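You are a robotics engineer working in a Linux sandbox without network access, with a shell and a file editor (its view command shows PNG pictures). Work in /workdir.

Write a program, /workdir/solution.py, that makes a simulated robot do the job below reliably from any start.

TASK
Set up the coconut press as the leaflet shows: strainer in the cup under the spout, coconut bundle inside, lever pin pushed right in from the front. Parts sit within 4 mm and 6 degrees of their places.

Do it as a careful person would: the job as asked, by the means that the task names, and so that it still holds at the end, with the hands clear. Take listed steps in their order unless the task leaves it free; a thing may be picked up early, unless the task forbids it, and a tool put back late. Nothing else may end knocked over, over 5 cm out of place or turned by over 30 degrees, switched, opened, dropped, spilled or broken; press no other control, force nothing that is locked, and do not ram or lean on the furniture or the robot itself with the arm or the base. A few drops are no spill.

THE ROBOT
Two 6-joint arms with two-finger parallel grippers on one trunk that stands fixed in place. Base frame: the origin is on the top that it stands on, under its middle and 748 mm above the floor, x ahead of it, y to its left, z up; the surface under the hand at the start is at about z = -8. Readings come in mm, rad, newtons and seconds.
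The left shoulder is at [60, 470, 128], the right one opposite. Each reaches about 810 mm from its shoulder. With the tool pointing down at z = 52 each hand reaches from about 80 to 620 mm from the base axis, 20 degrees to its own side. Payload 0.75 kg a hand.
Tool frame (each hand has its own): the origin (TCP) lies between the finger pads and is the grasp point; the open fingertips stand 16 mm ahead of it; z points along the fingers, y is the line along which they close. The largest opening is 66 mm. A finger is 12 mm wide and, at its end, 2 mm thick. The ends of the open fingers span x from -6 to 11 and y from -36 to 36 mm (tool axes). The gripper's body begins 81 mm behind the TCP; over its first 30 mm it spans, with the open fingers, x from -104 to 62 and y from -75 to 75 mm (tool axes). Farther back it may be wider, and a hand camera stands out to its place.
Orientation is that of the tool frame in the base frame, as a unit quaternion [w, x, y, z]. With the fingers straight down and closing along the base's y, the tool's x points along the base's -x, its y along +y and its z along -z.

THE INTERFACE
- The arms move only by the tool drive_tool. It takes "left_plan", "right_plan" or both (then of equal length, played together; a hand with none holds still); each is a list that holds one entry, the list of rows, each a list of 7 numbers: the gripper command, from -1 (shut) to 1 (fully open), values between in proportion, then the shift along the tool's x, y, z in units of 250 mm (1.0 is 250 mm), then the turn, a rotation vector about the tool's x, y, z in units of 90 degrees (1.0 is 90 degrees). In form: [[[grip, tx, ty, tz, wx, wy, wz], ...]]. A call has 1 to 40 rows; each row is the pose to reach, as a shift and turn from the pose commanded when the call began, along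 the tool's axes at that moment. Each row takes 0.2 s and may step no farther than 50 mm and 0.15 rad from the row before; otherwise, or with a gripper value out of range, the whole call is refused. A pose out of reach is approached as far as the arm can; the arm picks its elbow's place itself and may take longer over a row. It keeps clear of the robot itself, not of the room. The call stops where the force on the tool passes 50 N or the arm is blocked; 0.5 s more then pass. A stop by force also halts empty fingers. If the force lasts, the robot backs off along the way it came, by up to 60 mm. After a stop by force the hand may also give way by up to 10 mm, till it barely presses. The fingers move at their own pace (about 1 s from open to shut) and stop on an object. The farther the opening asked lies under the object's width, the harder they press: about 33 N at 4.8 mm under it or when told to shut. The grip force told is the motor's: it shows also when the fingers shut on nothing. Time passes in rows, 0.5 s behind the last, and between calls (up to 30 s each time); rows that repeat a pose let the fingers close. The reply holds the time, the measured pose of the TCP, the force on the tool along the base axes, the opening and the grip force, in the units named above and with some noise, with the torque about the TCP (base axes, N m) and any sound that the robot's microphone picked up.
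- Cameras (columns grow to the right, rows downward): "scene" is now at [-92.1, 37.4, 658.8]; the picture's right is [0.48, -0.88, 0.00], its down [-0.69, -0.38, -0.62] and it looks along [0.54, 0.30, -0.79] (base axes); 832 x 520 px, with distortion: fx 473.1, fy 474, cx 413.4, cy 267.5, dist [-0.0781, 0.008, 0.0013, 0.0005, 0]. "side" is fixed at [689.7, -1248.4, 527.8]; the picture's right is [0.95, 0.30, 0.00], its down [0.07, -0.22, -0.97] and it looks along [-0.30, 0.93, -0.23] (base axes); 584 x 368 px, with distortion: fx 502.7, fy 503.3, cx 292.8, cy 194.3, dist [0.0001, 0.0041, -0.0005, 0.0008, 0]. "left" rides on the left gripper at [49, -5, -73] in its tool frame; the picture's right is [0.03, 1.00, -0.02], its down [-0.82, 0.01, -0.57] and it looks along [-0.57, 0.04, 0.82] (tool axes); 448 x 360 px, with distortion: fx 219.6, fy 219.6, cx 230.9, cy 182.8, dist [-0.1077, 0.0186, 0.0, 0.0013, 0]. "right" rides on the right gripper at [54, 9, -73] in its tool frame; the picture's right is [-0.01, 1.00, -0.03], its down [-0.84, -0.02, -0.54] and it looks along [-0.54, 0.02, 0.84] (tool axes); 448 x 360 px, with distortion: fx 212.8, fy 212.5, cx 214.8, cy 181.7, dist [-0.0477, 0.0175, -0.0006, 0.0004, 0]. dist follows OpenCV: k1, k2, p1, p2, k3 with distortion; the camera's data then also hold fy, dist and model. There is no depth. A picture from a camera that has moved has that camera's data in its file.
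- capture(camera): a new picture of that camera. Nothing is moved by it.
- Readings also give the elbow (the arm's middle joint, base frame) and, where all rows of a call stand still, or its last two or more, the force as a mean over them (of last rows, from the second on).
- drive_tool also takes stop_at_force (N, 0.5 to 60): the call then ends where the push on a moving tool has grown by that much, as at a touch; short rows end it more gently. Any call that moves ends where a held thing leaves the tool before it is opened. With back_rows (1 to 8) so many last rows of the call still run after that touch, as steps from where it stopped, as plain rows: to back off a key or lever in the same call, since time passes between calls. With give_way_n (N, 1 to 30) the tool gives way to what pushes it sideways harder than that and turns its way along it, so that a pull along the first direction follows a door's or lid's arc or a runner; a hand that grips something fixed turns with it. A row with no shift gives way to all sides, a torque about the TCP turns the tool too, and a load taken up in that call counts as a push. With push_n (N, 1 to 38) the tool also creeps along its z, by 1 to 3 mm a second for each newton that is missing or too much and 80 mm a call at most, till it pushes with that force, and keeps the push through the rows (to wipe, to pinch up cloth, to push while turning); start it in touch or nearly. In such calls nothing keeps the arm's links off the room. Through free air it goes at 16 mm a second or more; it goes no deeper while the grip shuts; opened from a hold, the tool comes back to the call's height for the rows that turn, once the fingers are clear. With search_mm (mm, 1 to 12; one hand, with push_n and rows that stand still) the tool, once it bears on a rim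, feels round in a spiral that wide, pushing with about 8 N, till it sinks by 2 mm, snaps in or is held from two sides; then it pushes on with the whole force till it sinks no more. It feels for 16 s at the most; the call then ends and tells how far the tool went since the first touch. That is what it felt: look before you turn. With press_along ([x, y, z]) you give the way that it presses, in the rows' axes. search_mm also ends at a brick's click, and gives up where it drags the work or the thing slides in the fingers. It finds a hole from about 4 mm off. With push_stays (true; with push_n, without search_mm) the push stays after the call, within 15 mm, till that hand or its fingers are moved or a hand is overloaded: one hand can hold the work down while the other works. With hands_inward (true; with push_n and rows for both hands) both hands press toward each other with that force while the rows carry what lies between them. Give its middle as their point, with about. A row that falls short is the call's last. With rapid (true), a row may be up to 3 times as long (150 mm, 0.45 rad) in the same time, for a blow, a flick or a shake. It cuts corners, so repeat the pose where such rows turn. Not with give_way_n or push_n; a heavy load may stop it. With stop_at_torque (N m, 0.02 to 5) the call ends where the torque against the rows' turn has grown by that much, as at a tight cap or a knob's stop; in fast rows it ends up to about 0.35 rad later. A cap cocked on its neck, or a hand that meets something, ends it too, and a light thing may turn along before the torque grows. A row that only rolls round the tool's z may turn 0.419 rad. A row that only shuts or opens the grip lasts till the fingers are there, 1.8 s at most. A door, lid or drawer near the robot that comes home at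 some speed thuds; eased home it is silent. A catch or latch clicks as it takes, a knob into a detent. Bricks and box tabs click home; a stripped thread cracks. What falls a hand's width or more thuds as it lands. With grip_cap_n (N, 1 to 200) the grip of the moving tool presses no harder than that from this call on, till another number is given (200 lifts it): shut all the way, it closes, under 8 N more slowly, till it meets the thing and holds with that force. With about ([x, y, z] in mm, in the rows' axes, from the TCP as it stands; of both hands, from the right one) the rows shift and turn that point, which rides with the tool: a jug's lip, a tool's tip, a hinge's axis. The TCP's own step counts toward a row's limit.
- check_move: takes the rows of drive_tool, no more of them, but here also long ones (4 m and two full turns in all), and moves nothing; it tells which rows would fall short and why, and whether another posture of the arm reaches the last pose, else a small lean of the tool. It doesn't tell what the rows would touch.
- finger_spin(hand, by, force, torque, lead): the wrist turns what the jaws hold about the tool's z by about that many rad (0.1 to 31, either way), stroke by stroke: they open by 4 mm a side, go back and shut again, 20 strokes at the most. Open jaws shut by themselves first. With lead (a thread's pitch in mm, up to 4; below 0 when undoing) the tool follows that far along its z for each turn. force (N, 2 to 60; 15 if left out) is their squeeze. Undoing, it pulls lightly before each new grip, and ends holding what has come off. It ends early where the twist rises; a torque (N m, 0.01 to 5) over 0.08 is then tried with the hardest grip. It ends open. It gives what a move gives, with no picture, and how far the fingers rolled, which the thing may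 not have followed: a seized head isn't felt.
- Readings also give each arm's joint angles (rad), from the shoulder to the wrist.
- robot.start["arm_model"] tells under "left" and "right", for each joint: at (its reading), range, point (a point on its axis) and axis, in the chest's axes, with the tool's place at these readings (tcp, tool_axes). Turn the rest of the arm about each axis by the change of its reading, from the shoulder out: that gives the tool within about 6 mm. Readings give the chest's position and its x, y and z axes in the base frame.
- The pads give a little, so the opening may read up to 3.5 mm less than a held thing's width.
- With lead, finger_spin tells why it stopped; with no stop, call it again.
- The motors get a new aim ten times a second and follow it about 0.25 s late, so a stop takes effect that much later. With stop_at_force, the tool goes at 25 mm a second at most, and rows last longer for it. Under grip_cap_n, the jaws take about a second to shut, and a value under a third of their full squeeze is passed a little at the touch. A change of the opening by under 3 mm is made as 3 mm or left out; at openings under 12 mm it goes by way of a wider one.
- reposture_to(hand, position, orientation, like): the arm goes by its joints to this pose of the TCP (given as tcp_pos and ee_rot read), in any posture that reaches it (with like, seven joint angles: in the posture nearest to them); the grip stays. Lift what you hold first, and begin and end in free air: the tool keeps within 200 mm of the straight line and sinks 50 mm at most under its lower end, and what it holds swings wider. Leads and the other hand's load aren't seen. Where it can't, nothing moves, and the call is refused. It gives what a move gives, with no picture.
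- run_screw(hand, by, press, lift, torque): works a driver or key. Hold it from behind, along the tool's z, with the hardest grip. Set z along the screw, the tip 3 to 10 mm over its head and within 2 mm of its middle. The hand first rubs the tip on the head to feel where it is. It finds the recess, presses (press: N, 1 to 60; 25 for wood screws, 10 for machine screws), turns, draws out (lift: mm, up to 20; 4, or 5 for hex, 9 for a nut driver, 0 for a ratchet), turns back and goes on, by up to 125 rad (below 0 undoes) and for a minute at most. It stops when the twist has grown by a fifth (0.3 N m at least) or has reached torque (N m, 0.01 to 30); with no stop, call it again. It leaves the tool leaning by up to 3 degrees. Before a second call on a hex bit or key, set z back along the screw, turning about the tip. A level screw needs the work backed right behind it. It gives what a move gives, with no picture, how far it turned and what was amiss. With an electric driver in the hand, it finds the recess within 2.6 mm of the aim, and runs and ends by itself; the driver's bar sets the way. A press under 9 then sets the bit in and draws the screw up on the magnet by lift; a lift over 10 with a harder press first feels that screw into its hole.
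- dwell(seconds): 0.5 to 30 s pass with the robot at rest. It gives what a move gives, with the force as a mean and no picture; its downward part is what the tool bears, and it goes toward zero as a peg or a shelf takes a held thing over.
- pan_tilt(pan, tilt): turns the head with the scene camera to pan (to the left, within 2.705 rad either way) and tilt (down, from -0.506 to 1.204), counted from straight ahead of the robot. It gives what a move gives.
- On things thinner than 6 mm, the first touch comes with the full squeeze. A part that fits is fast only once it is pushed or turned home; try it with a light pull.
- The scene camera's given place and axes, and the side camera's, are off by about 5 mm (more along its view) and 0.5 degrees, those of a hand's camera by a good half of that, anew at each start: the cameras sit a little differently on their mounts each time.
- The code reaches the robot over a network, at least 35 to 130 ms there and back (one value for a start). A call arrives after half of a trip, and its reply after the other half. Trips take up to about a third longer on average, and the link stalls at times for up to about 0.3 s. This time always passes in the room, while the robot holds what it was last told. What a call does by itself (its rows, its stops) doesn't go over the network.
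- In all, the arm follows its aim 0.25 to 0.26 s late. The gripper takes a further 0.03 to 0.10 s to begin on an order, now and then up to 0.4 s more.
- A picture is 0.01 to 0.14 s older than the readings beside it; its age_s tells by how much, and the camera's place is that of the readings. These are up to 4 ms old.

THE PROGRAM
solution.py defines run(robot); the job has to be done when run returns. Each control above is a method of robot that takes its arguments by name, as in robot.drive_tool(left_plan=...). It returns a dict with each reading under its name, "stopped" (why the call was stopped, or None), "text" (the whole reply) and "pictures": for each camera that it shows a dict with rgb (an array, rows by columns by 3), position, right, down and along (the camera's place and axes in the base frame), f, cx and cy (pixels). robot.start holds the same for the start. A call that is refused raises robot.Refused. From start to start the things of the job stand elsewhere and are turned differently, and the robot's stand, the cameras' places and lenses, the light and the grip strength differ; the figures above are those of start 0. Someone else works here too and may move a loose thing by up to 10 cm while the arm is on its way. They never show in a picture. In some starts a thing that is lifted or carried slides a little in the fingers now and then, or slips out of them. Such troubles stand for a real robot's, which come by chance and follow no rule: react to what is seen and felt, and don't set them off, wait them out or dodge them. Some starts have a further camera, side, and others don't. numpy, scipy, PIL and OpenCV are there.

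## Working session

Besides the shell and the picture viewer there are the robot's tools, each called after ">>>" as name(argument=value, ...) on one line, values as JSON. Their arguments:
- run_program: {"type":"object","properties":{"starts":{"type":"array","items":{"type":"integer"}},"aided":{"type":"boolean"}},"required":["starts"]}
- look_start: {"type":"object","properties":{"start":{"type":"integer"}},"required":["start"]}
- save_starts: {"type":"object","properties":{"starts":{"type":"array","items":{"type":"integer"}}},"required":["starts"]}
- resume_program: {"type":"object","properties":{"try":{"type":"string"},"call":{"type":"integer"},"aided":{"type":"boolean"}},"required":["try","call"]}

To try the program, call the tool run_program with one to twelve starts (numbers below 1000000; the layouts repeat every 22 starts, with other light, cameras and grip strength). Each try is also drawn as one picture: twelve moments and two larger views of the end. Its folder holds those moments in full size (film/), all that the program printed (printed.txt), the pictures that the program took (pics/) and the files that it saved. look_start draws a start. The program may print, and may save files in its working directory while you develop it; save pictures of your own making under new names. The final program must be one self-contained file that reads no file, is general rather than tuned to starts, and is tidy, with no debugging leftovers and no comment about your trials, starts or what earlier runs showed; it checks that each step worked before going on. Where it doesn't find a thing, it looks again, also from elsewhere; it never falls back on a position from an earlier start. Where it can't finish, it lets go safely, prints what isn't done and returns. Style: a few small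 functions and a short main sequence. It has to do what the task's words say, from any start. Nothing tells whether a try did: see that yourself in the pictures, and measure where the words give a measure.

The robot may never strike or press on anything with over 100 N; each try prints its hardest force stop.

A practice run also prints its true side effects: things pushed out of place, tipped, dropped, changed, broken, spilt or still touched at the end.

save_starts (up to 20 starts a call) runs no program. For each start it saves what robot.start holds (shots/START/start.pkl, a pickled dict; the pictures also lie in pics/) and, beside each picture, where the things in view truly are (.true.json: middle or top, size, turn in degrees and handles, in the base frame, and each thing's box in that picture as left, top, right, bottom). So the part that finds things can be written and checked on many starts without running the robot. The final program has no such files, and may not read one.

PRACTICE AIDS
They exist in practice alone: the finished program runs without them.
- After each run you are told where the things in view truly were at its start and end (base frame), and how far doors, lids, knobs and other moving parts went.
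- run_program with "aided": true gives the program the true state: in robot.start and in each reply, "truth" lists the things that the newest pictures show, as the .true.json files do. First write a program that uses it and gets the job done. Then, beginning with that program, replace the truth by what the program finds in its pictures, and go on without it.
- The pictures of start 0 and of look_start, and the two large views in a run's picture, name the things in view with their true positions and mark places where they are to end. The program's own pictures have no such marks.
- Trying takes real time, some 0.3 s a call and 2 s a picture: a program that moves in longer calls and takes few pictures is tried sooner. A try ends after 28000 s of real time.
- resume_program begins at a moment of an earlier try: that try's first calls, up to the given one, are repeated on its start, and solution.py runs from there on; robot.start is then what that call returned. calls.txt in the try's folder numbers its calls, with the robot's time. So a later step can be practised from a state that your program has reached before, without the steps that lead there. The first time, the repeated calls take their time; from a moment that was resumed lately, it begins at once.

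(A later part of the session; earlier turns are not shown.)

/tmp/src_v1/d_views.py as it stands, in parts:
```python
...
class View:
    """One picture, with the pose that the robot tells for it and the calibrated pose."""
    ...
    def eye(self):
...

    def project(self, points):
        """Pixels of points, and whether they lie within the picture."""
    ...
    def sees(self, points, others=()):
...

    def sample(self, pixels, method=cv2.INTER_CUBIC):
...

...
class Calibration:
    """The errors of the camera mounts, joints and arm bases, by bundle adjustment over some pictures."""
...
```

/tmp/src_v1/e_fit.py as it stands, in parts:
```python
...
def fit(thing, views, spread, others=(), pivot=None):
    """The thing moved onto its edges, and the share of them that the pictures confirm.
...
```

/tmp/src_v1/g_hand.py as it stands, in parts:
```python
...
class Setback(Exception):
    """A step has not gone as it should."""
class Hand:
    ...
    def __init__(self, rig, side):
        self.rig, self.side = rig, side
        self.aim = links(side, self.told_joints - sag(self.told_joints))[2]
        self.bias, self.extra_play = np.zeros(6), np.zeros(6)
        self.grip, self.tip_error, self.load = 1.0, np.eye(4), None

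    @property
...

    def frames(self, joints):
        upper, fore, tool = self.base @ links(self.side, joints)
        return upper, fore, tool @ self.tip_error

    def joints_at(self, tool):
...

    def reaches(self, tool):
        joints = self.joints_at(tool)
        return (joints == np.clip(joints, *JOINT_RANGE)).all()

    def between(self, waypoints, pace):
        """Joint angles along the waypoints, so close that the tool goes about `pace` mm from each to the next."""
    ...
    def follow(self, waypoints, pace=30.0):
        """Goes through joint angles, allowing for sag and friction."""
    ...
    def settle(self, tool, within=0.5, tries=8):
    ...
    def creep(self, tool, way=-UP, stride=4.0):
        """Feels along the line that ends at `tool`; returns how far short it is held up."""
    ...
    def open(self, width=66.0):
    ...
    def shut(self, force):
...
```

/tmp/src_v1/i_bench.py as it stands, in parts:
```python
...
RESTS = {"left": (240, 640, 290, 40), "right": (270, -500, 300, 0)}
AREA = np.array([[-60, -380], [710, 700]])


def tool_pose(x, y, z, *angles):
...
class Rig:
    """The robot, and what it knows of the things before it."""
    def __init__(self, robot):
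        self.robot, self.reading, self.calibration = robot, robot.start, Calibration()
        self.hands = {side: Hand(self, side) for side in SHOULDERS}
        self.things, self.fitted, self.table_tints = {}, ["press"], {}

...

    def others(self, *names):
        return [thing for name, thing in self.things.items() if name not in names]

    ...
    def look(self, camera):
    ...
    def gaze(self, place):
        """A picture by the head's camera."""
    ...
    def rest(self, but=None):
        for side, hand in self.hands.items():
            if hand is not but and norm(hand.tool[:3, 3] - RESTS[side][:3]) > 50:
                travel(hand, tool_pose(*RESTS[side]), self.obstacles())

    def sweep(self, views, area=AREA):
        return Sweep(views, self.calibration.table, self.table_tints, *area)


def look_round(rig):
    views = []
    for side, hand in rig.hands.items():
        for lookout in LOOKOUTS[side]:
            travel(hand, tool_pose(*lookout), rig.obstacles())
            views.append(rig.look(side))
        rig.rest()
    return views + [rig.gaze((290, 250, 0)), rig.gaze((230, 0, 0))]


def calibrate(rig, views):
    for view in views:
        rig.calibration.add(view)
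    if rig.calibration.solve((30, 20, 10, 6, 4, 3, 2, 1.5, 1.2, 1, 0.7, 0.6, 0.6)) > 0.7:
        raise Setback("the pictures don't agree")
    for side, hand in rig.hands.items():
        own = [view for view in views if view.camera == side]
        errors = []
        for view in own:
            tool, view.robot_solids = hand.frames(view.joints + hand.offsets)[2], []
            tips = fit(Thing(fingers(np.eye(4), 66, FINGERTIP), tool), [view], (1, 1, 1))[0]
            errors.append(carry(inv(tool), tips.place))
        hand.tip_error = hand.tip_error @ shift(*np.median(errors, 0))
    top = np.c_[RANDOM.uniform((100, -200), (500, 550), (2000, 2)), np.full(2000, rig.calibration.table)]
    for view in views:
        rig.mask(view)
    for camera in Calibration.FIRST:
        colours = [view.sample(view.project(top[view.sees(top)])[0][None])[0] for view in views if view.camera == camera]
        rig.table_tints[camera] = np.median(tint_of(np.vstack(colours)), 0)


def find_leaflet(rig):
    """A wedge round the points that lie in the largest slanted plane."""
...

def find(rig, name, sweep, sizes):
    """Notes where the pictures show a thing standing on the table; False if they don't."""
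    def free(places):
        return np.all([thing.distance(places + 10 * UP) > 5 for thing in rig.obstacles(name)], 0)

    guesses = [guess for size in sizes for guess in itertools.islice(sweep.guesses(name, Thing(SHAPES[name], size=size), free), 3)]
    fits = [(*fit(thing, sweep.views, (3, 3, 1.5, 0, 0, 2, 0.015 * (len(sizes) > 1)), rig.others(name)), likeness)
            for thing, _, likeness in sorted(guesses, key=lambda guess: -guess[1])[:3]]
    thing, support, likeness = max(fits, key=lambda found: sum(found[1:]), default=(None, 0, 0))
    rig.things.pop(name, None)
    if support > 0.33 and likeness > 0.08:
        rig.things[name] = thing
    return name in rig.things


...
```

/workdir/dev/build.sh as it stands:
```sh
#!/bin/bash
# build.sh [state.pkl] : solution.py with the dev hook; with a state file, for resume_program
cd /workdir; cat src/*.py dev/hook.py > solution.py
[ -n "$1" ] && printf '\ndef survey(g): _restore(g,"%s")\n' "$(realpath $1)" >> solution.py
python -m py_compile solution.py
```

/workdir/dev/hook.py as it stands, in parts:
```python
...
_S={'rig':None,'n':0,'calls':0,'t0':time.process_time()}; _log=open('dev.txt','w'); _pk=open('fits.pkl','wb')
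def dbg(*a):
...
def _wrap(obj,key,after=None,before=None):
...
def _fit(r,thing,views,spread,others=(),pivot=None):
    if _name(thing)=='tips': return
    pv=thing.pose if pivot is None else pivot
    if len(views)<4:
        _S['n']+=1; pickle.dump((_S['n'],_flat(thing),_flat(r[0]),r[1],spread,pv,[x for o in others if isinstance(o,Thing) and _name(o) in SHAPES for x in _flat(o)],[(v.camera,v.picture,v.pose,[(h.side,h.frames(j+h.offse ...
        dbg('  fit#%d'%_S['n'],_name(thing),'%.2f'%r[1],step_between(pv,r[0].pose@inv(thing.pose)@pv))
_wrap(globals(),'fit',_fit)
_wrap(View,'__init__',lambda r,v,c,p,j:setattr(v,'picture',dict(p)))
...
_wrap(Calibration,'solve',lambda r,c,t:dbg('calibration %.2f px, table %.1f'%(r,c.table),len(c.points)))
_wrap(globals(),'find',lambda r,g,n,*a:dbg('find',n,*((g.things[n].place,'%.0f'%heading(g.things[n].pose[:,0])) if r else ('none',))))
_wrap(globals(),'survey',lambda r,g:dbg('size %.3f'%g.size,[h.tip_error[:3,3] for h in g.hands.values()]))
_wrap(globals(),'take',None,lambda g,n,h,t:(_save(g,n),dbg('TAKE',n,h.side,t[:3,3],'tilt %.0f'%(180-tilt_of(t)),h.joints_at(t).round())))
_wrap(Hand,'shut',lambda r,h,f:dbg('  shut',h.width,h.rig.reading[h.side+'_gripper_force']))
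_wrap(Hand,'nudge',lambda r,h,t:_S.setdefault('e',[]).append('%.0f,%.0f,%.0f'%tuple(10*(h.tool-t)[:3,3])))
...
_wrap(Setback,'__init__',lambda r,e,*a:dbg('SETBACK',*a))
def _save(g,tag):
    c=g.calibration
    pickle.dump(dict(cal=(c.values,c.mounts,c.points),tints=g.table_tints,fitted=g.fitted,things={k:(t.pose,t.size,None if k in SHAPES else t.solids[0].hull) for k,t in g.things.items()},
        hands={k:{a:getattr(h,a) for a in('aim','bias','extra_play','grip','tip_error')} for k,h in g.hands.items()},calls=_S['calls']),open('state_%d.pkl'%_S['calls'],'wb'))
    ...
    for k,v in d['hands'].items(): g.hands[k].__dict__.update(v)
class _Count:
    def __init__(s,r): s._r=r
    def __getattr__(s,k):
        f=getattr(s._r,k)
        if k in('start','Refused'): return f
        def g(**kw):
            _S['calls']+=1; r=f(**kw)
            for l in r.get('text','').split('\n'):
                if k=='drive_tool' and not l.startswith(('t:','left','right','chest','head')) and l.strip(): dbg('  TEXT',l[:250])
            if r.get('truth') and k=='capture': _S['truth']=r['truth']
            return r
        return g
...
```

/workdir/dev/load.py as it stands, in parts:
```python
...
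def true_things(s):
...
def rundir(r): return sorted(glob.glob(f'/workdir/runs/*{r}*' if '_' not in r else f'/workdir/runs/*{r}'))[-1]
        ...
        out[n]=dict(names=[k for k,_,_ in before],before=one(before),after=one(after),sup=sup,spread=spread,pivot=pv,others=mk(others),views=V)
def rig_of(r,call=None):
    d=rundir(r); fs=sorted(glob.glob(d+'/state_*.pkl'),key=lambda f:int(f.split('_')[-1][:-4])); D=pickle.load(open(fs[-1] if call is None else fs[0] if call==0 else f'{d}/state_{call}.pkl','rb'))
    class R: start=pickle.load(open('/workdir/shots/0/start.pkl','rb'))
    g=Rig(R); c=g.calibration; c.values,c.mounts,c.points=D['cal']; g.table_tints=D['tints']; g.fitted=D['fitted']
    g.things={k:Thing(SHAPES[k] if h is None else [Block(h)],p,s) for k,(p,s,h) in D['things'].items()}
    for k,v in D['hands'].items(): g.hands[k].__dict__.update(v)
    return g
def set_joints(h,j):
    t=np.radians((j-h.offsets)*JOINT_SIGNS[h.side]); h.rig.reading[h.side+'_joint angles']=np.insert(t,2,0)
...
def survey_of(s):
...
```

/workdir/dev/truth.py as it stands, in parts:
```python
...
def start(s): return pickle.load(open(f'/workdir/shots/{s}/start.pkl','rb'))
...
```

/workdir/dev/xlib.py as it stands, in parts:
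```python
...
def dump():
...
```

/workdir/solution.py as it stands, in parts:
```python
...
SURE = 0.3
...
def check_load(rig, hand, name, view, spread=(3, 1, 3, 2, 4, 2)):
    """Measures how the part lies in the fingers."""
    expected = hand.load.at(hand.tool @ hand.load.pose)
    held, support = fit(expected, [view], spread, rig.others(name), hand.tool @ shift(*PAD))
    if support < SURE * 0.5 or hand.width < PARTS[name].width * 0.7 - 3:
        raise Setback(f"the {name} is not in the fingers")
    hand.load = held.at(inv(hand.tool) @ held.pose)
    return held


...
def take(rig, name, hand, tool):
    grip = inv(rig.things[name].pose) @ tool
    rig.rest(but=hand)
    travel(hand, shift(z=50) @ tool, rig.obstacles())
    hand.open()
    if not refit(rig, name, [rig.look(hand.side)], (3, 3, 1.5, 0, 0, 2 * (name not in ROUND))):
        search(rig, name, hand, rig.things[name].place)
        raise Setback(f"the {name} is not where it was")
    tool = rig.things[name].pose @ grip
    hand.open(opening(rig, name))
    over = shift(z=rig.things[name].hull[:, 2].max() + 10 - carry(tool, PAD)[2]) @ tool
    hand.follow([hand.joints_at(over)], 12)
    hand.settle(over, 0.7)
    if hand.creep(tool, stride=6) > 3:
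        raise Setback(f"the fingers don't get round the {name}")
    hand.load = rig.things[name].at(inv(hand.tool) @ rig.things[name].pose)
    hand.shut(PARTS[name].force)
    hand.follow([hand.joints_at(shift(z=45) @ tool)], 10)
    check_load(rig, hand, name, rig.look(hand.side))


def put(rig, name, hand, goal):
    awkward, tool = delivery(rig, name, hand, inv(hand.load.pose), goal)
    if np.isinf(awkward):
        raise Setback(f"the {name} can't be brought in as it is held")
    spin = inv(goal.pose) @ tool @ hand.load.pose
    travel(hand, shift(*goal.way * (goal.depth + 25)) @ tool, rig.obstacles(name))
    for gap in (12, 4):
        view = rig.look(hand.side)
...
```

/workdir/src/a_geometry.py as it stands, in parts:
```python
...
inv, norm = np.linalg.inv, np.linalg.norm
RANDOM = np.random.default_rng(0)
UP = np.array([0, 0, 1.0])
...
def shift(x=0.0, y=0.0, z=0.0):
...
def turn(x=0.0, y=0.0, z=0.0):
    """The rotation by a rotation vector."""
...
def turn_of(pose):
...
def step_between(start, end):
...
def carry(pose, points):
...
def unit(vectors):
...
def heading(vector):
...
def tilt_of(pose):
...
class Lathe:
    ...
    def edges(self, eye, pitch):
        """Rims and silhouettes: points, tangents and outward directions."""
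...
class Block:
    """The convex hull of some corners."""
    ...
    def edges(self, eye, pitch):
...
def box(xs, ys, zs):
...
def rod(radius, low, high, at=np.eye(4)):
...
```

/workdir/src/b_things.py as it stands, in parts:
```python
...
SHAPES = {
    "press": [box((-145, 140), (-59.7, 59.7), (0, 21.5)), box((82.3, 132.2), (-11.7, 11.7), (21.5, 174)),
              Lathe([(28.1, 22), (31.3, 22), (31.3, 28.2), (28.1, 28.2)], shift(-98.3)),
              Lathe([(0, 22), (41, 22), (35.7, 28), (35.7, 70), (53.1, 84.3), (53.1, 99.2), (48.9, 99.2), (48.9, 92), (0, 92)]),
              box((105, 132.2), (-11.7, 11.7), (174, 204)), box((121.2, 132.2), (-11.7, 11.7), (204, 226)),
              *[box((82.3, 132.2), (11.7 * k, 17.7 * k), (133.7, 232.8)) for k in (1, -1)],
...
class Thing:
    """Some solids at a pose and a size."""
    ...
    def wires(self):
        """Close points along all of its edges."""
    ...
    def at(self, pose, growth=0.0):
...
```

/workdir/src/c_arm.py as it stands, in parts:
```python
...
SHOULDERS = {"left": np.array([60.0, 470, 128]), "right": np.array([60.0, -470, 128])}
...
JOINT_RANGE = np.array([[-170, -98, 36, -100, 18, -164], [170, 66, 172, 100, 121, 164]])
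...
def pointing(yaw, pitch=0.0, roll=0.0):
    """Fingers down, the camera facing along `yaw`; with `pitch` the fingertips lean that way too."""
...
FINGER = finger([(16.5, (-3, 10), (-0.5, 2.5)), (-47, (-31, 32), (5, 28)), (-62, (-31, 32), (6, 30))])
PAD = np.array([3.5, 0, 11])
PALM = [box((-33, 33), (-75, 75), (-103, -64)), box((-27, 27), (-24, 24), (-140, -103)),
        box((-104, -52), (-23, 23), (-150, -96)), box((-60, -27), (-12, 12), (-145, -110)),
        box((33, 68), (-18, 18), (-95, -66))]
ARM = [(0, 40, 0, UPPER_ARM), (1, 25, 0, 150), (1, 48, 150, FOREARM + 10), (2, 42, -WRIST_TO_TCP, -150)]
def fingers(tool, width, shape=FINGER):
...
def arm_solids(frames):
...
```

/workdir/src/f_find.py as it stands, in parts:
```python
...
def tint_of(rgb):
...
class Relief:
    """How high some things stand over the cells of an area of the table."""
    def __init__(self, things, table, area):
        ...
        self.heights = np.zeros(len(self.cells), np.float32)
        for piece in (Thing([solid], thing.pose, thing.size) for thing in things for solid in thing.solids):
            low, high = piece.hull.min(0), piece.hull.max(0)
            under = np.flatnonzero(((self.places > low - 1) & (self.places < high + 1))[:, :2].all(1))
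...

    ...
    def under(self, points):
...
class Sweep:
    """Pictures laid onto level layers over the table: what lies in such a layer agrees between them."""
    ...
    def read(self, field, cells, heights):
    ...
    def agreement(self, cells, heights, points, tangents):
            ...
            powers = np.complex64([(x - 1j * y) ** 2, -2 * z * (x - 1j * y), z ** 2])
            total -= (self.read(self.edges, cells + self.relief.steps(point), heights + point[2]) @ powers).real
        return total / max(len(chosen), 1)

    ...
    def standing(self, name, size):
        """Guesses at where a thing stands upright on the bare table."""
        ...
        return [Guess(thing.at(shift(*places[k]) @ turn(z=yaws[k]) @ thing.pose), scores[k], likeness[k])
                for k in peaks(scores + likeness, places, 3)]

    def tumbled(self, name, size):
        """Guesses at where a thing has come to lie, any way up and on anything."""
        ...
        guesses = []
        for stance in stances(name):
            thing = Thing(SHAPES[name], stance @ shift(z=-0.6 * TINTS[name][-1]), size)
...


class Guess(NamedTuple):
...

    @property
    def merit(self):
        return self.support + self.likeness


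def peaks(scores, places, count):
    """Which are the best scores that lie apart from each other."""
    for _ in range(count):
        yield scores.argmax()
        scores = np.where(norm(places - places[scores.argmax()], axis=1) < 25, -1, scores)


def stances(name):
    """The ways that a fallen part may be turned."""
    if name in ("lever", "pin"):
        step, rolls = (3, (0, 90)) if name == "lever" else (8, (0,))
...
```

```bash
cd /workdir && python - <<'E'
p='src/f_find.py'; s=open(p).read()
a=s.index('def stances(name):')
s=s[:a]+'''def stances(name, yaw):
    """The ways that a part may be turned after a fall."""
    def leans(tilts):
        return [turn(z=way) @ turn(y=tilt) @ turn(z=-way) for tilt in tilts
                for way in np.linspace(0, 360, 1 + int(36 * np.sin(np.radians(tilt))), endpoint=False)]

    if name == "lever":
        yaws, tilts = range(-30, 31, 3), [turn(y=k * (2.5 + 0.7 * abs(k))) @ turn(x=roll) for k in range(-7, 8) for roll in (0, 90)]
    elif name == "pin":
        yaws, tilts = range(0, 360, 10), [turn(y=pitch) for pitch in (0, 10, -10, 22, -22, 36, -36, -90)]
    elif name == "pan":
        yaws, tilts = range(-45, 46, 15), leans((0, 10, 20, 30, 40, 50, 180))
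    else:
        yaws, tilts = [0], leans(range(0, 91 if name in ("disc", "sleeve") else 181, 10))
    return [turn(z=yaw + change) @ tilt for change in yaws for tilt in tilts]
'''
s=s.replace('def tumbled(self, name, size):','def tumbled(self, name, size, yaw):').replace('stances(name):','stances(name, yaw):')
open(p,'w').write(s)

p='src/e_fit.py'; s=open(p).read()
s+='''

def track(thing, views, spread, others, pivot=None):
    """A fit near the expected pose, unless the pictures clearly show the thing farther off."""
    near, far = (fit(thing, views, np.multiply(spread, factor), others, pivot) for factor in (1, 3))
    return far if far[1] > near[1] + 0.05 else near
'''
open(p,'w').write(s)

p='src/g_hand.py'; s=open(p).read()
s=s.replace('''        self.grip, self.tip_error, self.load = 1.0, np.eye(4), None
''','''        self.grip, self.tip_error = 1.0, np.eye(4)
        self.holds, self.load = None, None
''')
s=s.replace('''    def frames(self, joints):''','''    @property
    def held(self):
        return self.load.at(self.tool @ self.load.pose)

    def frames(self, joints):''')
s=s.replace('''    def reaches(self, tool):
        joints = self.joints_at(tool)
        return (joints == np.clip(joints, *JOINT_RANGE)).all()
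''','''    def joints_near(self, tool):
        return np.clip(self.joints_at(tool), *JOINT_RANGE)
''')
open(p,'w').write(s)
E
cat > src/h_plan.py <<'E'


# ---------------------------------------------------------------- ways that keep clear

def fill(block, spacing):
    spans = [np.linspace(a, b, int((b - a) / spacing) + 2) for a, b in zip(block.hull.min(0), block.hull.max(0))]
    return list(itertools.product(*spans))


FINGER_POINTS = np.vstack([FINGER.hull, FINGER.edges(None, 8)[0]])
PALM_POINTS = np.vstack([fill(block, 20) for block in PALM])
FIXTURES = [Thing([solid]) for solid in (rod(54, -10, 45), rod(38, 0, 700, turn(y=-9.7)),
                                         *[box((-150, 168), (y - 107, y + 107), (-10, 8)) for y in (470, -470)],
                                         *[rod(75, 0, 150, shift(60, y)) for y in (470, -470)])]
AREA = np.array([[-60, -380], [710, 660]])


def least_gap(points, radii, obstacles, gap=40):
    for obstacle in obstacles:
        low, high = obstacle.hull.min(0), obstacle.hull.max(0)
        near = np.maximum(low - points, points - high).max(1) - radii < gap
        if near.any():
            gap = min(gap, (obstacle.distance(points[near]) - radii[near]).min())
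    return gap


def clearance(hand, joints, width, obstacles, load=None):
    """The least gap between the arm, with what it carries, and the obstacles."""
    frames = hand.frames(joints)
    tips = FINGER_POINTS + [0, width / 2, 0]
    groups = [(carry(frames[2], np.vstack([tips, tips * [1, -1, 1], *([load.wires[::2]] if load else [])])), 0),
              (carry(frames[2], PALM_POINTS), 5)]
    groups += [(carry(frames[k], np.linspace(low, high, 8)[:, None] * UP), radius + 5) for k, radius, low, high in ARM[1:]]
    points = np.vstack([group for group, _ in groups])
    radii = np.concatenate([np.full(len(group), radius) for group, radius in groups])
    return least_gap(points, radii, obstacles, min(40, (points[:, 2] - radii)[radii > 0].min() - hand.rig.table))


class Route:
    """Ways for a hand to a pose. A way bends at four points, each at a height, drawn inward and swung aside (mm)."""

    def __init__(self, hand, tool):
        self.hand, self.obstacles = hand, hand.rig.obstacles()
        self.direct = np.linspace(hand.joints, hand.joints_near(tool), 4)
        self.poses = [hand.frames(joints)[2] for joints in self.direct]
        self.ends = [(self.poses[k][:3, 3], self.gap(self.direct[k])) for k in (0, -1)]
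        self.lowest = 115
        if hand.load:
            self.relief = Relief(self.obstacles, hand.rig.table, AREA)
            self.lowest = hand.tool[2, 3] - hand.held.hull[:, 2].min() + hand.rig.top_of_loose_parts() + 15

    def gap(self, joints):
        return clearance(self.hand, joints, self.hand.width, self.obstacles, self.hand.load)

    def waypoints(self, way):
        bends = []
        for pose, (height, inward, aside) in zip(self.poses, way):
            toward = unit((SHOULDERS[self.hand.side] - pose[:3, 3]) * [1, 1, 0])
            moved = shift(*inward * toward + (max(height, self.lowest) - pose[2, 3]) * UP) @ pose
            bends.append(self.hand.joints_near(moved) + np.eye(6)[0] * aside / 7)
        return [self.direct[0], *bends, self.direct[-1]]

    def exposure(self, tools):
        """The way's length; it counts for more where the load is high up or over something."""
        rates = np.full(len(tools), 0.2)
        for k, tool in enumerate(tools if self.hand.load else []):
            points = carry(tool, self.hand.load.wires[::4])
            fall = points[:, 2].min() / 100
            rates[k] += 0.3 * fall + (1 + fall) * self.relief.under(points + 12 * unit(points - points.mean(0))).any()
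        return norm(np.diff(np.array(tools)[:, :3, 3], axis=0), axis=1) @ rates[1:]

    def cost(self, way, enough):
        """The cost of a way, reckoned only until it is `enough`, and how much too close it comes to things."""
        steps = [self.direct[0], *self.hand.between(self.waypoints(way), 20)]
        tools = [self.hand.frames(joints)[2] for joints in steps]
        exposure, shortfall = self.exposure(tools), 0
        for k in RANDOM.permutation(len(steps)):
            if exposure + 200 * shortfall >= enough:
                break
            wanted = min(22, *[gap - 2 + 0.1 * norm(tools[k][:3, 3] - place) for place, gap in self.ends])
            shortfall = max(shortfall, wanted - self.gap(steps[k]))
        return exposure + 200 * shortfall, shortfall

    def best(self):
        least, best = (np.inf, np.inf), None
        top = max(self.lowest, *[place[2] + 10 for place, _ in self.ends])
        for rise, *inward in sorted(itertools.product(range(0, 290, 35), (0, 70, 140), (0, 70, 140)), key=sum):
            way = np.c_[np.full(4, top + rise), np.linspace(*inward, 4), np.zeros(4)]
            if least[1] > 0 and (cost := self.cost(way, least[0])) < least:
                least, best = cost, way
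        for _ in range(250):
            change = RANDOM.normal(size=(4, 3)) * RANDOM.choice([25, 80]) * (RANDOM.random((4, 1)) < 0.4)
            way = best + change * [[1, 0.2, 0.2], [1, 1, 1], [1, 1, 1], [1, 1, 1]]
            if change.any() and (self.hand.load or least[1] > 0) and (cost := self.cost(way, least[0]))[0] < least[0]:
                least, best = cost, way
        if least[1] > 12:
            raise Setback(f"no free way for the {self.hand.side} arm")
        return self.waypoints(best)[1:]


def travel(hand, tool):
    hand.follow(Route(hand, tool).best(), 22 if hand.load else 30)


def effort(hand, tool, width, obstacles, approach, margin):
    """How awkward it is to come to this pose from `approach` away; infinite within `margin` of things or joint limits."""
    postures = [hand.joints_at(shift(*approach * share) @ tool) for share in (0, 0.5, 1)]
    spare = min(((joints - JOINT_RANGE) * [[1], [-1]]).min() for joints in postures)
    gap = np.inf
    for joints in postures:
        if spare < margin or (gap := min(gap, clearance(hand, joints, width, obstacles))) < margin:
            return np.inf
    return 12 / (gap + 2 - margin) + 6 / (spare + 1 - margin) + (joints[5] / 150) ** 2 + (joints[3] / 60) ** 2
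E
python - <<'E'
p='/workdir/src/i_bench.py'; s=open(p).read()
s=s.replace('AREA = np.array([[-60, -380], [710, 700]])\n','SURE = 0.33\n')
s=s.replace('self.things, self.fitted, self.table_tints = {}, ["press"], {}','self.things, self.last_seen, self.table_tints = {}, {}, {}')
s=s.replace('''    def others(self, *names):''','''    @property
    def table(self):
        return self.calibration.table

    def mounted(self):
        """The press and the parts that are on it."""
        return ["press"] + [name for name in PARTS if name in self.things and self.things[name].hull[:, 2].min() > self.table + 12]

    def top_of_loose_parts(self):
        return max([self.table] + [thing.hull[:, 2].max() for thing in self.others("leaflet", "bottle", *self.mounted())])

    def lose(self, name):
        self.last_seen[name] = self.things.pop(name)

    def others(self, *names):''')
s=s.replace('tool_pose(*RESTS[side]), self.obstacles())','tool_pose(*RESTS[side]))').replace('tool_pose(*lookout), rig.obstacles())','tool_pose(*lookout))')
s=s.replace('return Sweep(views, self.calibration.table, self.table_tints, *area)','return Sweep(views, self.table_tints, Relief(self.obstacles(), self.table, area))')
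s=s.replace('rig.calibration.table','rig.table')
a=s.index('def find(rig')
s=s[:a]+'''def confirm(rig, name, views, guesses, spread):
    """The best of some guesses once they are fitted to the pictures, if these bear it out."""
    fitted = [Guess(*fit(guess.thing, views, spread, rig.others(name)), guess.likeness) for guess in guesses]
    return max((guess for guess in fitted if guess.support > SURE and guess.likeness > 0.08), key=lambda guess: guess.merit, default=None)


def find_standing(rig, name, sweep, sizes):
    guesses = sorted((guess for size in sizes for guess in sweep.standing(name, size)), key=lambda guess: -guess.merit)
    if found := confirm(rig, name, sweep.views, guesses[:3], (3, 3, 1.5, 0, 0, 2, 0.015 * (len(sizes) > 1))):
        rig.things[name] = found.thing
        sweep.relief.add(found.thing)


def survey(rig):
    views = look_round(rig)
    calibrate(rig, views)
    sweep = rig.sweep(views)
    find_standing(rig, "press", sweep, (0.93, 0.97, 1.01, 1.05))
    if "press" not in rig.things:
        raise Setback("the press is not to be seen")
    rig.things["leaflet"] = find_leaflet(rig)
    sweep.relief.add(rig.things["leaflet"])
    for name in PARTS:
        find_standing(rig, name, sweep, [rig.size])
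    find_standing(rig, "bottle", sweep, [1.0])


def look_at(rig, place, count=4):
    """Pictures of a place from several sides, by the nearer hand and by the head."""
    hand = min(rig.hands.values(), key=lambda hand: norm(place - SHOULDERS[hand.side]))
    rig.rest(but=hand)
    stands = [shift(*place) @ pointing(yaw, pitch) @ shift(40, 0, -distance)
              for yaw, pitch, distance in itertools.product(range(0, 360, 30), (-15, 0, 15), (170, 230, 290))]
    stands = [tool for tool in stands if np.isfinite(effort(hand, tool, 66, rig.obstacles(), 10 * UP, 12))]
    views, visited = [], [place + 300 * UP]
    for _ in stands[:count]:
        travel(hand, max(stands, key=lambda tool: norm(visited - tool[:3, 3], axis=1).min() - 0.5 * norm(tool[:3, 3] - place)))
        hand.open()
        visited.append(hand.tool[:3, 3])
        views.append(rig.look(hand.side))
    return views + [rig.gaze(place)]


def check_press(rig, views, hidden_by=(), but=None):
    """Measures the press, with all that is on it, as these pictures show it."""
    group = [name for name in rig.mounted() if name != but]
    whole, support = track(Thing([rig.things[name] for name in group]), views, (1.5, 1.5, 1, 0, 0, 0.3),
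                           [*rig.others(*group), *hidden_by], rig.things["press"].pose)
    for name in rig.mounted() if support > 0.7 * SURE else []:
        rig.things[name] = rig.things[name].at(whole.pose @ rig.things[name].pose)


def search(rig, name):
    """Looks for a part round where it was last seen, or else all over the table."""
    last = rig.last_seen.pop(name, None)
    if last:
        middle = last.hull.mean(0)[:2] if name != "lever" else carry(last.frame, [70, 0, 0])[:2]
        views = look_at(rig, np.r_[middle, min(last.place[2], 70)])
        check_press(rig, views)
        sweep = rig.sweep(views, np.clip([middle - 260, middle + 260], *AREA))
    else:
        rig.rest()
        sweep = rig.sweep(look_round(rig))
    found = confirm(rig, name, sweep.views, sweep.standing(name, rig.size), (3, 3, 1.5, 0, 0, 2))
    if not found or found.merit < 0.75:
        guesses = sweep.tumbled(name, rig.size, heading(last.pose[:, 0]) if last else -90)
        other = confirm(rig, name, sweep.views, guesses + [Guess(last, 0, 0.25)] * bool(last), (3, 3, 3, 5, 5, 5))
        found = other if other and (not found or other.merit > found.merit + 0.08) else found
    if not found:
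        raise Setback(f"the {name} is not to be seen")
    rig.things[name] = found.thing
'''
open(p,'w').write(s)
p='/workdir/src/f_find.py'; s=open(p).read()
s=s.replace('''        for piece in (Thing([solid], thing.pose, thing.size) for thing in things for solid in thing.solids):
''','''        for thing in things:
            self.add(thing)

    def add(self, thing):
        for piece in (Thing([solid], thing.pose, thing.size) for solid in thing.solids):
''')
open(p,'w').write(s)
E
cat > src/j_task.py <<'E'


# ---------------------------------------------------------------- how each part is taken and where it goes

class Part(NamedTuple):
    host: str        # what it goes onto
    seat: tuple      # its origin from the host's, in the press's axes
    depth: float     # how far it travels between first touch and release
    pinch: tuple     # where the pads take it
    width: float     # its thickness there
    slack: float     # how much wider the fingers open to let it go
    force: float     # the grip that it bears (N)


PARTS = {"cup": Part("press", (-98.3, 0, 22), 6, (0, 0, 37), 58, 10, 12),
         "strainer": Part("cup", (0, 0, 36), 12, (0, 0, 20), 59, 10, 12),
         "pan": Part("press", (0, 0, 92), 7, (0, 44.8, 16), 2.5, 10, 40),
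         "disc": Part("pan", (0, 0, 4), 7, (0, 0, 10), 58, 5, 20),
         "sleeve": Part("disc", (0, 0, 0), 12, (0, 31.5, 62), 2.2, 10, 40),
         "bundle": Part("sleeve", (0, 0, 12), 19, (0, 0, 27), 53, 8, 4),
         "plunger": Part("sleeve", (0, 0, 51.5), 23, (0, 0, 41), 32, 10, 25),
         "lever": Part("press", (-89.7, 0, 218), 29, (97, 0, 0), 22, 10, 40),
         "pin": Part("press", (100.3, -30.8, 218), 45, (-2, 0, 0), 21, 14, 40)}
ROUND = ("cup", "strainer", "disc", "sleeve", "bundle", "plunger")
SPINS = [turn(z=angle) for angle in range(0, 360, 15)]
BUNDLE_FALL = 44.5
BETWEEN_ARMS = np.array([220, 10, 0])


class Goal(NamedTuple):
    pose: np.ndarray   # where the part is let go
    way: np.ndarray    # the direction from which it comes
    depth: float
    on_press: bool


class Move(NamedTuple):
    effort: float
    hand: Hand = None
    twist: np.ndarray = None   # the part as the fingers hold it, from the part as it lies
    grip: np.ndarray = None    # the tool, from the part as the fingers hold it
    goal: Goal = None


def symmetries(thing, name):
    """The changes of a part's pose after which it fits the same."""
    if name in ("lever", "pin"):
        return [turn(x=angle) for angle in range(0, 360, 60 if name == "pin" else 180)]
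    if name in ("disc", "sleeve") and tilt_of(thing.pose) > 60:
        return SPINS + [shift(z=thing.solids[0].high * thing.size) @ turn(x=180) @ spin for spin in SPINS]
    return SPINS if name in ROUND else SPINS[:1]


def seat_of(rig, name):
    part, press = PARTS[name], rig.things["press"]
    seat = shift(*rig.things[part.host].place - press.place) @ press.pose @ shift(*np.multiply(part.seat, rig.size))
    return seat @ turn(z=90) if name == "pin" else seat


def goal_of(rig, name):
    seat = seat_of(rig, name)
    way = -seat[:3, 0] if name == "pin" else UP
    return Goal(shift(z=BUNDLE_FALL * rig.size * (name == "bundle")) @ seat, way, PARTS[name].depth * rig.size, True)


def seated(rig, name):
    if name not in rig.things or PARTS[name].host not in rig.things:
        return False
    off = inv(seat_of(rig, name)) @ rig.things[name].pose
    slant = tilt_of(off) if name in ROUND else norm(turn_of(off)) if name != "pin" else 0
    leeway = 3 if name == "bundle" else 1
    return norm(off[:3, 3]) < 3.8 * leeway and slant < 4.5 * leeway


def opening(rig, name, slack=14):
    return min(66, PARTS[name].width * rig.size + slack)


def grips(rig, name):
    """Ways to take a part: the drawback, the tool's pose from the part's, and the fingers' lean as they close."""
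    pinch = np.array(PARTS[name].pinch)
    holds = [(0, shift(*pinch * [1, side, 1] * rig.size)) for side in {1, -1 if pinch[1] else 1}]
    pitches, leans = (0, 12, -12, 24, -24, 35, -35, 45, -45), (0,)
    if name == "pan":
        holds = [(0, spin @ hold) for _, hold in holds for spin in SPINS if (spin @ hold)[0, 3] > -35]
    elif name == "lever":
        holds += [(abs(x) / 20, shift(x) @ holds[0][1]) for x in (-24, 24, 48)]
        holds += [(9, shift(48 * rig.size) @ turn(x=roll)) for roll in (45, -45)]
        pitches, leans = pitches[:5], (0, 7, -7, 14, -14)
    elif name == "pin":
        pitches, leans = (25, 15, 35), (0, 10, -10, 30, -30)
    return sorted(((drawback + ((pitch - pitches[0]) / 17) ** 2 + abs(lean) / 5, hold @ pointing(0, pitch) @ shift(*-PAD), lean)
                   for (drawback, hold), pitch, lean in itertools.product(holds, pitches, leans)), key=lambda way: way[0])


def delivery(rig, name, thing, hand, grip, goal, margin):
    """The effort of bringing a part to its goal with this grip, and the easiest of its like poses there."""
    width, obstacles, approach = opening(rig, name, 2), rig.obstacles(name), (goal.depth + 25) * goal.way
    return min(((effort(hand, goal.pose @ spin @ grip, width, obstacles, approach, margin), spin)
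                for spin in symmetries(thing.at(goal.pose), name)), key=lambda choice: choice[0])


def plan(rig, name, thing, goal):
    """The easiest move of a part to a goal."""
    best = Move(np.inf)
    for (drawback, grip, lean), hand in itertools.product(grips(rig, name), rig.hands.values()):
        giving = None
        for twist in (spin @ turn(x=lean) for spin in symmetries(thing, name)):
            tool = thing.pose @ twist @ grip
            if tool[2, 2] < -0.45 and drawback + (giving or 0) + 1 < best.effort:
                total = drawback + effort(hand, tool, opening(rig, name), rig.obstacles(name), -50 * tool[:3, 2], 1)
                if total < best.effort:
                    giving = giving or delivery(rig, name, thing, hand, grip, goal, 1)[0]
                    best = min(best, Move(total + giving, hand, twist, grip, goal), key=lambda move: move.effort)
    return best


def free_spots(rig, name, near):
    """Goals on the table with room round them, the nearest first."""
    thing = Thing(SHAPES[name], size=rig.size)
    places = np.array(list(itertools.product(range(100, 460, 20), range(-120, 560, 20), [rig.table - thing.hull[:, 2].min()])))
    offered = [1000 * UP]
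    for place in places[np.argsort(norm(places - near, axis=1))]:
        for yaw in ([0] if name in ROUND else [0, 90, 45, -90]) if norm(offered - place, axis=1).min() > 50 else []:
            pose = shift(*place) @ turn(z=yaw - 90 * (name != "pin"))
            if least_gap(carry(pose, thing.wires), np.zeros(len(thing.wires)), rig.obstacles(name)) > 28:
                offered.append(place)
                yield Goal(pose, UP, 2, False)


def next_move(rig, name):
    """The move to the part's seat if that is easy, else to a spot on the table from which it is."""
    thing, seat = rig.things[name], goal_of(rig, name)
    best = plan(rig, name, thing, seat)
    for patience, spot in zip(range(12, 60, 4), free_spots(rig, name, BETWEEN_ARMS)):
        if best.effort < patience:
            break
        move = plan(rig, name, thing, spot)
        if move.effort + 5 < best.effort:
            move = move._replace(effort=move.effort + plan(rig, name, thing.at(spot.pose), seat).effort + 3)
            best = min(best, move, key=lambda move: move.effort)
    if not best.hand:
        rig.lose(name)
        raise Setback(f"the {name} can't be taken as it lies")
    return best
E
cat > src/k_job.py <<'E'


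# ---------------------------------------------------------------- the job

def check_part(rig, name, view, spread):
    """Measures a part that should lie where it is known to."""
    thing, support = track(rig.things[name], [view], np.multiply(spread, [1, 1, 1, 1, 1, name not in ROUND]), rig.others(name))
    if support < SURE:
        rig.lose(name)
        raise Setback(f"the {name} is not where it should be")
    rig.things[name] = thing


def withdraw(hand, width):
    hand.open(width)
    back = -hand.tool[:3, 2]
    hand.creep(shift(*25 * back) @ hand.tool, back, 9)
    hand.follow([hand.joints_near(shift(*15 * back) @ hand.tool)])
    hand.open()


def let_go(rig, hand):
    name = hand.holds
    rig.things[name], hand.holds, hand.load = hand.held, None, None
    withdraw(hand, opening(rig, name, PARTS[name].slack))


def check_load(rig, hand):
    """Measures how the part lies in the fingers; returns the picture."""
    name, view = hand.holds, rig.look(hand.side)
    held, support = track(hand.held, [view], (2, 0.5, 2, 1.5, 4, 1.5), rig.others(), hand.tool @ shift(*PAD))
    if support < 0.6 * SURE or hand.width < 0.4 * PARTS[name].width:
        let_go(rig, hand)
        rig.lose(name)
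        raise Setback(f"the {name} is not in the fingers")
    hand.load = held.at(inv(hand.tool) @ held.pose)
    return view


def take(rig, name, move):
    def grasp():
        return rig.things[name].pose @ move.twist @ move.grip

    hand = move.hand
    rig.rest(but=hand)
    travel(hand, grasp() @ shift(z=-50))
    hand.open()
    check_part(rig, name, rig.look(hand.side), (2.5, 2.5, 1.2, 0, 0, 1.5))
    hand.open(opening(rig, name))
    hand.follow([hand.joints_near(grasp() @ shift(z=-25))], 12)
    hand.settle(grasp() @ shift(z=-25), 0.8)
    check_part(rig, name, rig.look(hand.side), (1, 1, 0.5, 0, 0, 0.5))
    if hand.creep(grasp(), grasp()[:3, 2], 6) > 3:
        withdraw(hand, opening(rig, name))
        rig.lose(name)
        raise Setback(f"the fingers don't get round the {name}")
    thing = rig.things.pop(name)
    hand.holds, hand.load = name, thing.at(inv(hand.tool) @ thing.pose @ move.twist)
    hand.shut(PARTS[name].force)
    hand.follow([hand.joints_near(shift(z=45) @ hand.tool)], 10)


def put(rig, hand, goal):
    def release(back=0.0):
        return shift(*goal.way * back) @ goal.pose @ shift(-4 * butts) @ spin @ inv(hand.load.pose)

    name, butts = hand.holds, hand.holds == "lever" and goal.on_press
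    check_load(rig, hand)
    awkward, spin = delivery(rig, name, hand.load, hand, inv(hand.load.pose), goal, -4)
    if np.isinf(awkward):
        raise Setback(f"the {name} can't be brought in as it is held")
    travel(hand, release(goal.depth + 25))
    for gap in (12, 4):
        view = check_load(rig, hand)
        if goal.on_press:
            check_press(rig, [view], [hand.held])
            goal = goal_of(rig, name)
        hand.settle(release(goal.depth + gap), gap / 9)
    short = hand.creep(release(), -goal.way)
    if short > 3.2 and goal.on_press:
        hand.creep(release(goal.depth + 25), goal.way, 9)
        raise Setback(f"the {name} is held up {short:.0f} mm short of its place")
    if butts:
        hand.creep(shift(*4.5 * goal.pose[:3, 0]) @ release(), goal.pose[:3, 0], 2)
    let_go(rig, hand)
    if name == "bundle" and goal.on_press:
        rig.things[name] = rig.things[name].at(seat_of(rig, name))
    view = rig.look(hand.side)
    if goal.on_press:
        check_press(rig, [view], but=name)
    check_part(rig, name, view, (1.5, 1.5, 1.5, 1.5, 1.5, 1.5))


def set_down(rig, hand):
    """Puts what the hand holds onto a free spot of the table."""
    for spot in itertools.islice(free_spots(rig, hand.holds, hand.held.place), 60):
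        if delivery(rig, hand.holds, hand.load, hand, inv(hand.load.pose), spot, 1)[0] < 6:
            return put(rig, hand, spot)
    raise Setback(f"there is no room to put the {hand.holds} down")


def advance(rig, name):
    """One step toward getting a part into its place."""
    if hand := next((hand for hand in rig.hands.values() if hand.holds), None):
        goal = goal_of(rig, name)
        if hand.holds == name and np.isfinite(delivery(rig, name, hand.load, hand, inv(hand.load.pose), goal, -4)[0]):
            put(rig, hand, goal)
        else:
            set_down(rig, hand)
    elif name not in rig.things:
        search(rig, name)
    else:
        move = next_move(rig, name)
        take(rig, name, move)
        put(rig, move.hand, move.goal)


def run(robot):
    rig = Rig(robot)
    survey(rig)
    for name in PARTS:
        for _ in range(8):
            if seated(rig, name):
                break
            try:
                advance(rig, name)
            except Setback:
                pass
        else:
            break
    rig.rest()
E
python - <<'E'
p='/workdir/dev/hook.py'; s=open(p).read()
import re
a=s.index("_wrap(globals(),'find'"); b=s.index("_wrap(Hand,'shut'")
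s=s[:a]+'''def _pv(v): return (v.camera,v.picture,v.pose,[(h.side,h.frames(j+h.offsets),w) for h,j,w in v.arms])
_wrap(globals(),'confirm',lambda r,g,n,*a:dbg('find',n,*((r.thing.place,'yaw %.0f tilt %.0f sup %.2f like %.2f'%(heading(r.thing.pose[:,0]),tilt_of(r.thing.pose),r.support,r.likeness)) if r else ('none',))))
_wrap(Rig,'sweep',lambda r,g,V,area=AREA:pickle.dump((_S.get('name'),_S.get('last'),area,[_pv(v) for v in V],_state(g)),open('sweep_%d.pkl'%_S['calls'],'wb')))
_wrap(globals(),'search',None,lambda g,n:_S.update(name=n,last=g.last_seen[n].pose if n in g.last_seen else None))
_wrap(globals(),'survey',lambda r,g:dbg('size %.3f'%g.size,[h.tip_error[:3,3] for h in g.hands.values()]))
_wrap(globals(),'advance',None,lambda g,n:_save(g,n))
_wrap(globals(),'take',None,lambda g,n,m:dbg('TAKE',n,m.hand.side,'effort %.1f'%m.effort,'seat' if m.goal.on_press else m.goal.pose[:2,3],'tilt %.0f'%(180-tilt_of(t:=g.things[n].pose@m.twist@m.grip)),m.hand.joints_at(t).round()))
_wrap(globals(),'put',lambda r,g,h,goal:goal.on_press and dbg(n:=_S['put'],'off',step_between(seat_of(g,n),min((g.things[n].pose@(turn(z=a) if n in ROUND else turn(x=a//60*60) if n in('pin','lever') else np.eye(4)) for a in range(360)),key=lambda p:abs(p-seat_of(g,n))[:3,:3].sum()))),lambda g,h,goal:_S.update(put=h.holds))
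'''+s[b:]
a=s.index('def _save'); b=s.index('class _Count')
s=s[:a]+'''def _state(g):
    c=g.calibration; pk=lambda T:{k:(t.pose,t.size,None if k in SHAPES else t.solids[0].hull) for k,t in T.items()}
    return dict(cal=(c.values,c.mounts,c.points),tints=g.table_tints,things=pk(g.things),last=pk(g.last_seen),loads={k:h.load.pose for k,h in g.hands.items() if h.load},
        hands={k:{a:getattr(h,a) for a in('aim','bias','extra_play','grip','tip_error','holds')} for k,h in g.hands.items()},calls=_S['calls'])
def _save(g,tag): pickle.dump(_state(g),open('state_%d.pkl'%_S['calls'],'wb'))
def _restore(g,d):
    c=g.calibration; c.values,c.mounts,c.points=d['cal']; g.table_tints=d['tints']
    g.things,g.last_seen=[{k:Thing(SHAPES[k] if h is None else [Block(h)],p,s) for k,(p,s,h) in d.get(key,{}).items()} for key in('things','last')]
    for k,v in d['hands'].items(): g.hands[k].__dict__.update(v)
    for k,p in d.get('loads',{}).items(): g.hands[k].load=Thing(SHAPES[g.hands[k].holds],p,g.size)
    return d['calls']
'''+s[b:]
s=s.replace("_wrap(globals(),'fit',_fit)","_wrap(globals(),'track',_fit)").replace("if len(views)<4:","if len(views)<7:")
open(p,'w').write(s)
p='/workdir/dev/build.sh'; s=open(p).read()
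s=s.replace('''_restore(g,"%s")''','''_S["calls"]=_restore(g,pickle.load(open("%s","rb")))''')
open(p,'w').write(s)
p='/workdir/dev/load.py'; s=open(p).read()
a=s.index('def rig_of'); b=s.index('def set_joints')
s=s[:a]+'''_h=open('/workdir/dev/hook.py').read(); exec(_h[_h.index('def _restore'):_h.index('class _Count')])
def rig_from(D):
    class R: start=pickle.load(open('/workdir/shots/0/start.pkl','rb'))
    g=Rig(R); _restore(g,D); return g
def rig_of(r,call=None):
    d=rundir(r); fs=sorted(glob.glob(d+'/state_*.pkl'),key=lambda f:int(f.split('_')[-1][:-4])); return rig_from(pickle.load(open(fs[-1] if call is None else fs[0] if call==0 else f'{d}/state_{call}.pkl','rb')))
def unview(cam,pic,pose,arms):
    v=View(cam,pic,None); v.pose=pose
    for s,fr,w in arms: v.robot_solids+=fingers(fr[2],w)+([] if s==cam else arm_solids(fr))
    return v
def sweep_of(r,call):
    name,last,area,V,D=pickle.load(open(f'{rundir(r)}/sweep_{call}.pkl','rb')); return name,last,area,[unview(*v) for v in V],rig_from(D)
'''+s[b:]
open(p,'w').write(s)
E
cat > dev/f1.py <<'E'
from load import *
for s in map(int,sys.argv[1:]):
    cal,V=survey_of(s); g=rig_of('016_start1',0); g.things={}; g.calibration=cal; t0=time.time()
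    top=np.c_[RANDOM.uniform((100,-200),(500,550),(2000,2)),np.full(2000,g.table)]
    for c in Calibration.FIRST: g.table_tints[c]=np.median(tint_of(np.vstack([v.sample(v.project(top[v.sees(top)])[0][None])[0] for v in V if v.camera==c])),0)
    sw=g.sweep(V); T=true_things(s); o=[]
    for n in ['press',*PARTS]:
        G=sw.standing(n,T['cup'].size); t=G[0].thing; sw.relief.add(t)
        o.append('%s %.2f/%.2f'%(n[:3],G[0].merit,G[1].merit)+(' WRONG' if n in T and norm(t.place-T[n].place)>12 else '')+('' if n in ROUND or n not in T else ' y%.0f'%turn_of(inv(t.pose)@T[n].pose)[2]))
    print(s,'%.0fs'%(time.time()-t0),*o,flush=True)
E
cd dev; python f1.py 6 7 3 9
```

```text
Traceback (most recent call last):
  File "/workdir/dev/f1.py", line 6, in <module>
    sw=g.sweep(V); T=true_things(s); o=[]
  File "/workdir/src/i_bench.py", line 77, in sweep
    return Sweep(views, self.table_tints, Relief(self.obstacles(), self.table, area))
                                          ~~~~~~^^^^^^^^^^^^^^^^^^^^^^^^^^^^^^^^^^^^
  File "/workdir/src/f_find.py", line 26, in __init__
    self.add(thing)
    ~~~~~~~~^^^^^^^
  File "/workdir/src/f_find.py", line 32, in add
    for height in np.linspace(low[2], high[2], 16) - table:
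                                                     ^^^^^
NameError: name 'table' is not defined. Did you mean: 'self.table'?
```

```bash
cd /workdir && sed -i 's/high\[2\], 16) - table:/high[2], 16) - self.table:/' src/f_find.py && cd dev && (python f1.py 6 7 3 9 0 1 & python f1.py 2 4 27 8 10 11 12; wait)
```

```text
6 17s pre 0.76/0.43 cup 0.78/0.54 str 0.83/0.45 pan 0.77/0.54 y-1 dis 0.82/0.42 sle 0.71/0.39 bun 0.85/0.68 plu 0.53/0.52 lev 0.91/0.81 y-1 pin 0.72/0.54 y0
2 17s pre 0.75/0.42 cup 0.81/0.58 str 0.95/0.53 pan 0.84/0.54 y1 dis 0.83/0.46 sle 0.83/0.34 bun 0.95/0.65 plu 0.57/0.43 lev 0.95/0.88 y-0 pin 0.60/0.50 y3
7 36s pre 0.67/0.40 cup 0.77/0.54 str 0.87/0.60 pan 0.79/0.54 y1 dis 0.84/0.45 sle 0.75/0.37 bun 0.85/0.55 plu 0.69/0.43 lev 0.99/0.90 y0 pin 0.60/0.57 y0
4 38s pre 0.68/0.39 cup 0.73/0.49 str 0.88/0.42 pan 0.79/0.51 y-1 dis 0.65/0.39 sle 0.79/0.36 bun 0.85/0.54 plu 0.64/0.55 lev 0.93/0.81 y1 pin 0.72/0.55 y-0
27 19s pre 0.68/0.42 cup 0.85/0.45 str 0.92/0.52 pan 0.82/0.58 y-3 dis 0.71/0.41 sle 0.88/0.36 bun 1.01/0.60 plu 0.65/0.43 lev 0.87/0.76 y-1 pin 0.57/0.53 y-3
3 21s pre 0.64/0.41 cup 0.80/0.47 str 0.85/0.44 pan 0.75/0.53 y-1 dis 0.88/0.48 sle 0.74/0.33 bun 0.90/0.56 plu 0.65/0.46 lev 0.96/0.86 y-0 pin 0.67/0.48 y2
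8 26s pre 0.69/0.31 cup 0.75/0.48 str 0.96/0.44 pan 0.74/0.53 y-1 dis 0.85/0.40 sle 0.80/0.36 bun 0.93/0.51 plu 0.57/0.42 lev 0.92/0.79 y1 pin 0.70/0.57 y3
9 26s pre 0.70/0.39 cup 0.76/0.51 str 0.97/0.49 pan 0.66/0.50 y-0 dis 0.50/0.40 sle 0.86/0.31 bun 0.93/0.59 plu 0.71/0.44 lev 0.90/0.80 y1 pin 0.86/0.51 y-3
0 31s pre 0.73/0.44 cup 0.77/0.51 str 0.87/0.48 pan 0.77/0.56 y0 dis 0.91/0.40 sle 0.81/0.40 bun 1.02/0.50 plu 0.71/0.43 lev 1.00/0.91 y-1 pin 0.78/0.56 y-2
10 32s pre 0.72/0.38 cup 0.71/0.49 str 0.94/0.33 pan 0.77/0.50 y0 dis 0.61/0.46 sle 0.82/0.42 bun 0.79/0.51 plu 0.67/0.43 lev 0.90/0.76 y1 pin 0.73/0.56 y1
1 107s pre 0.69/0.45 cup 0.74/0.49 str 0.90/0.45 pan 0.72/0.50 y-1 dis 0.77/0.44 sle 0.80/0.37 bun 0.79/0.54 plu 0.56/0.46 lev 0.89/0.79 y0 pin 0.68/0.51 y3
11 107s pre 0.75/0.39 cup 0.76/0.54 str 0.99/0.49 pan 0.81/0.57 y-3 dis 0.79/0.36 sle 0.82/0.36 bun 0.94/0.69 plu 0.62/0.50 lev 1.06/0.87 y-1 pin 0.72/0.65 y-1
12 6s pre 0.67/0.41 cup 0.77/0.50 str 0.92/0.48 pan 0.75/0.51 y2 dis 0.83/0.42 sle 0.78/0.40 bun 0.97/0.53 plu 0.64/0.42 lev 0.89/0.80 y1 pin 0.81/0.51 y-3
```

```bash
cd /workdir && python - <<'E'
p='src/f_find.py'; s=open(p).read()
s=s.replace('''total -= (self.read(self.edges, cells + self.relief.steps(point), heights + point[2]) @ powers).real''','''total -= np.einsum("ij,j", self.read(self.edges, cells + self.relief.steps(point), heights + point[2]), powers).real''')
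s=s.replace('peaks(scores + likeness, places, 3)','peaks(scores + likeness, places, 4)')
open(p,'w').write(s)
p='src/i_bench.py'; s=open(p).read()
s=s.replace('guesses[:3]','guesses[:4]')
open(p,'w').write(s)
E
sed -i '1s/^/import os; os.environ["OPENBLAS_NUM_THREADS"]="1"\n/' dev/load.py; dev/build.sh
```

```text
(no output)
```

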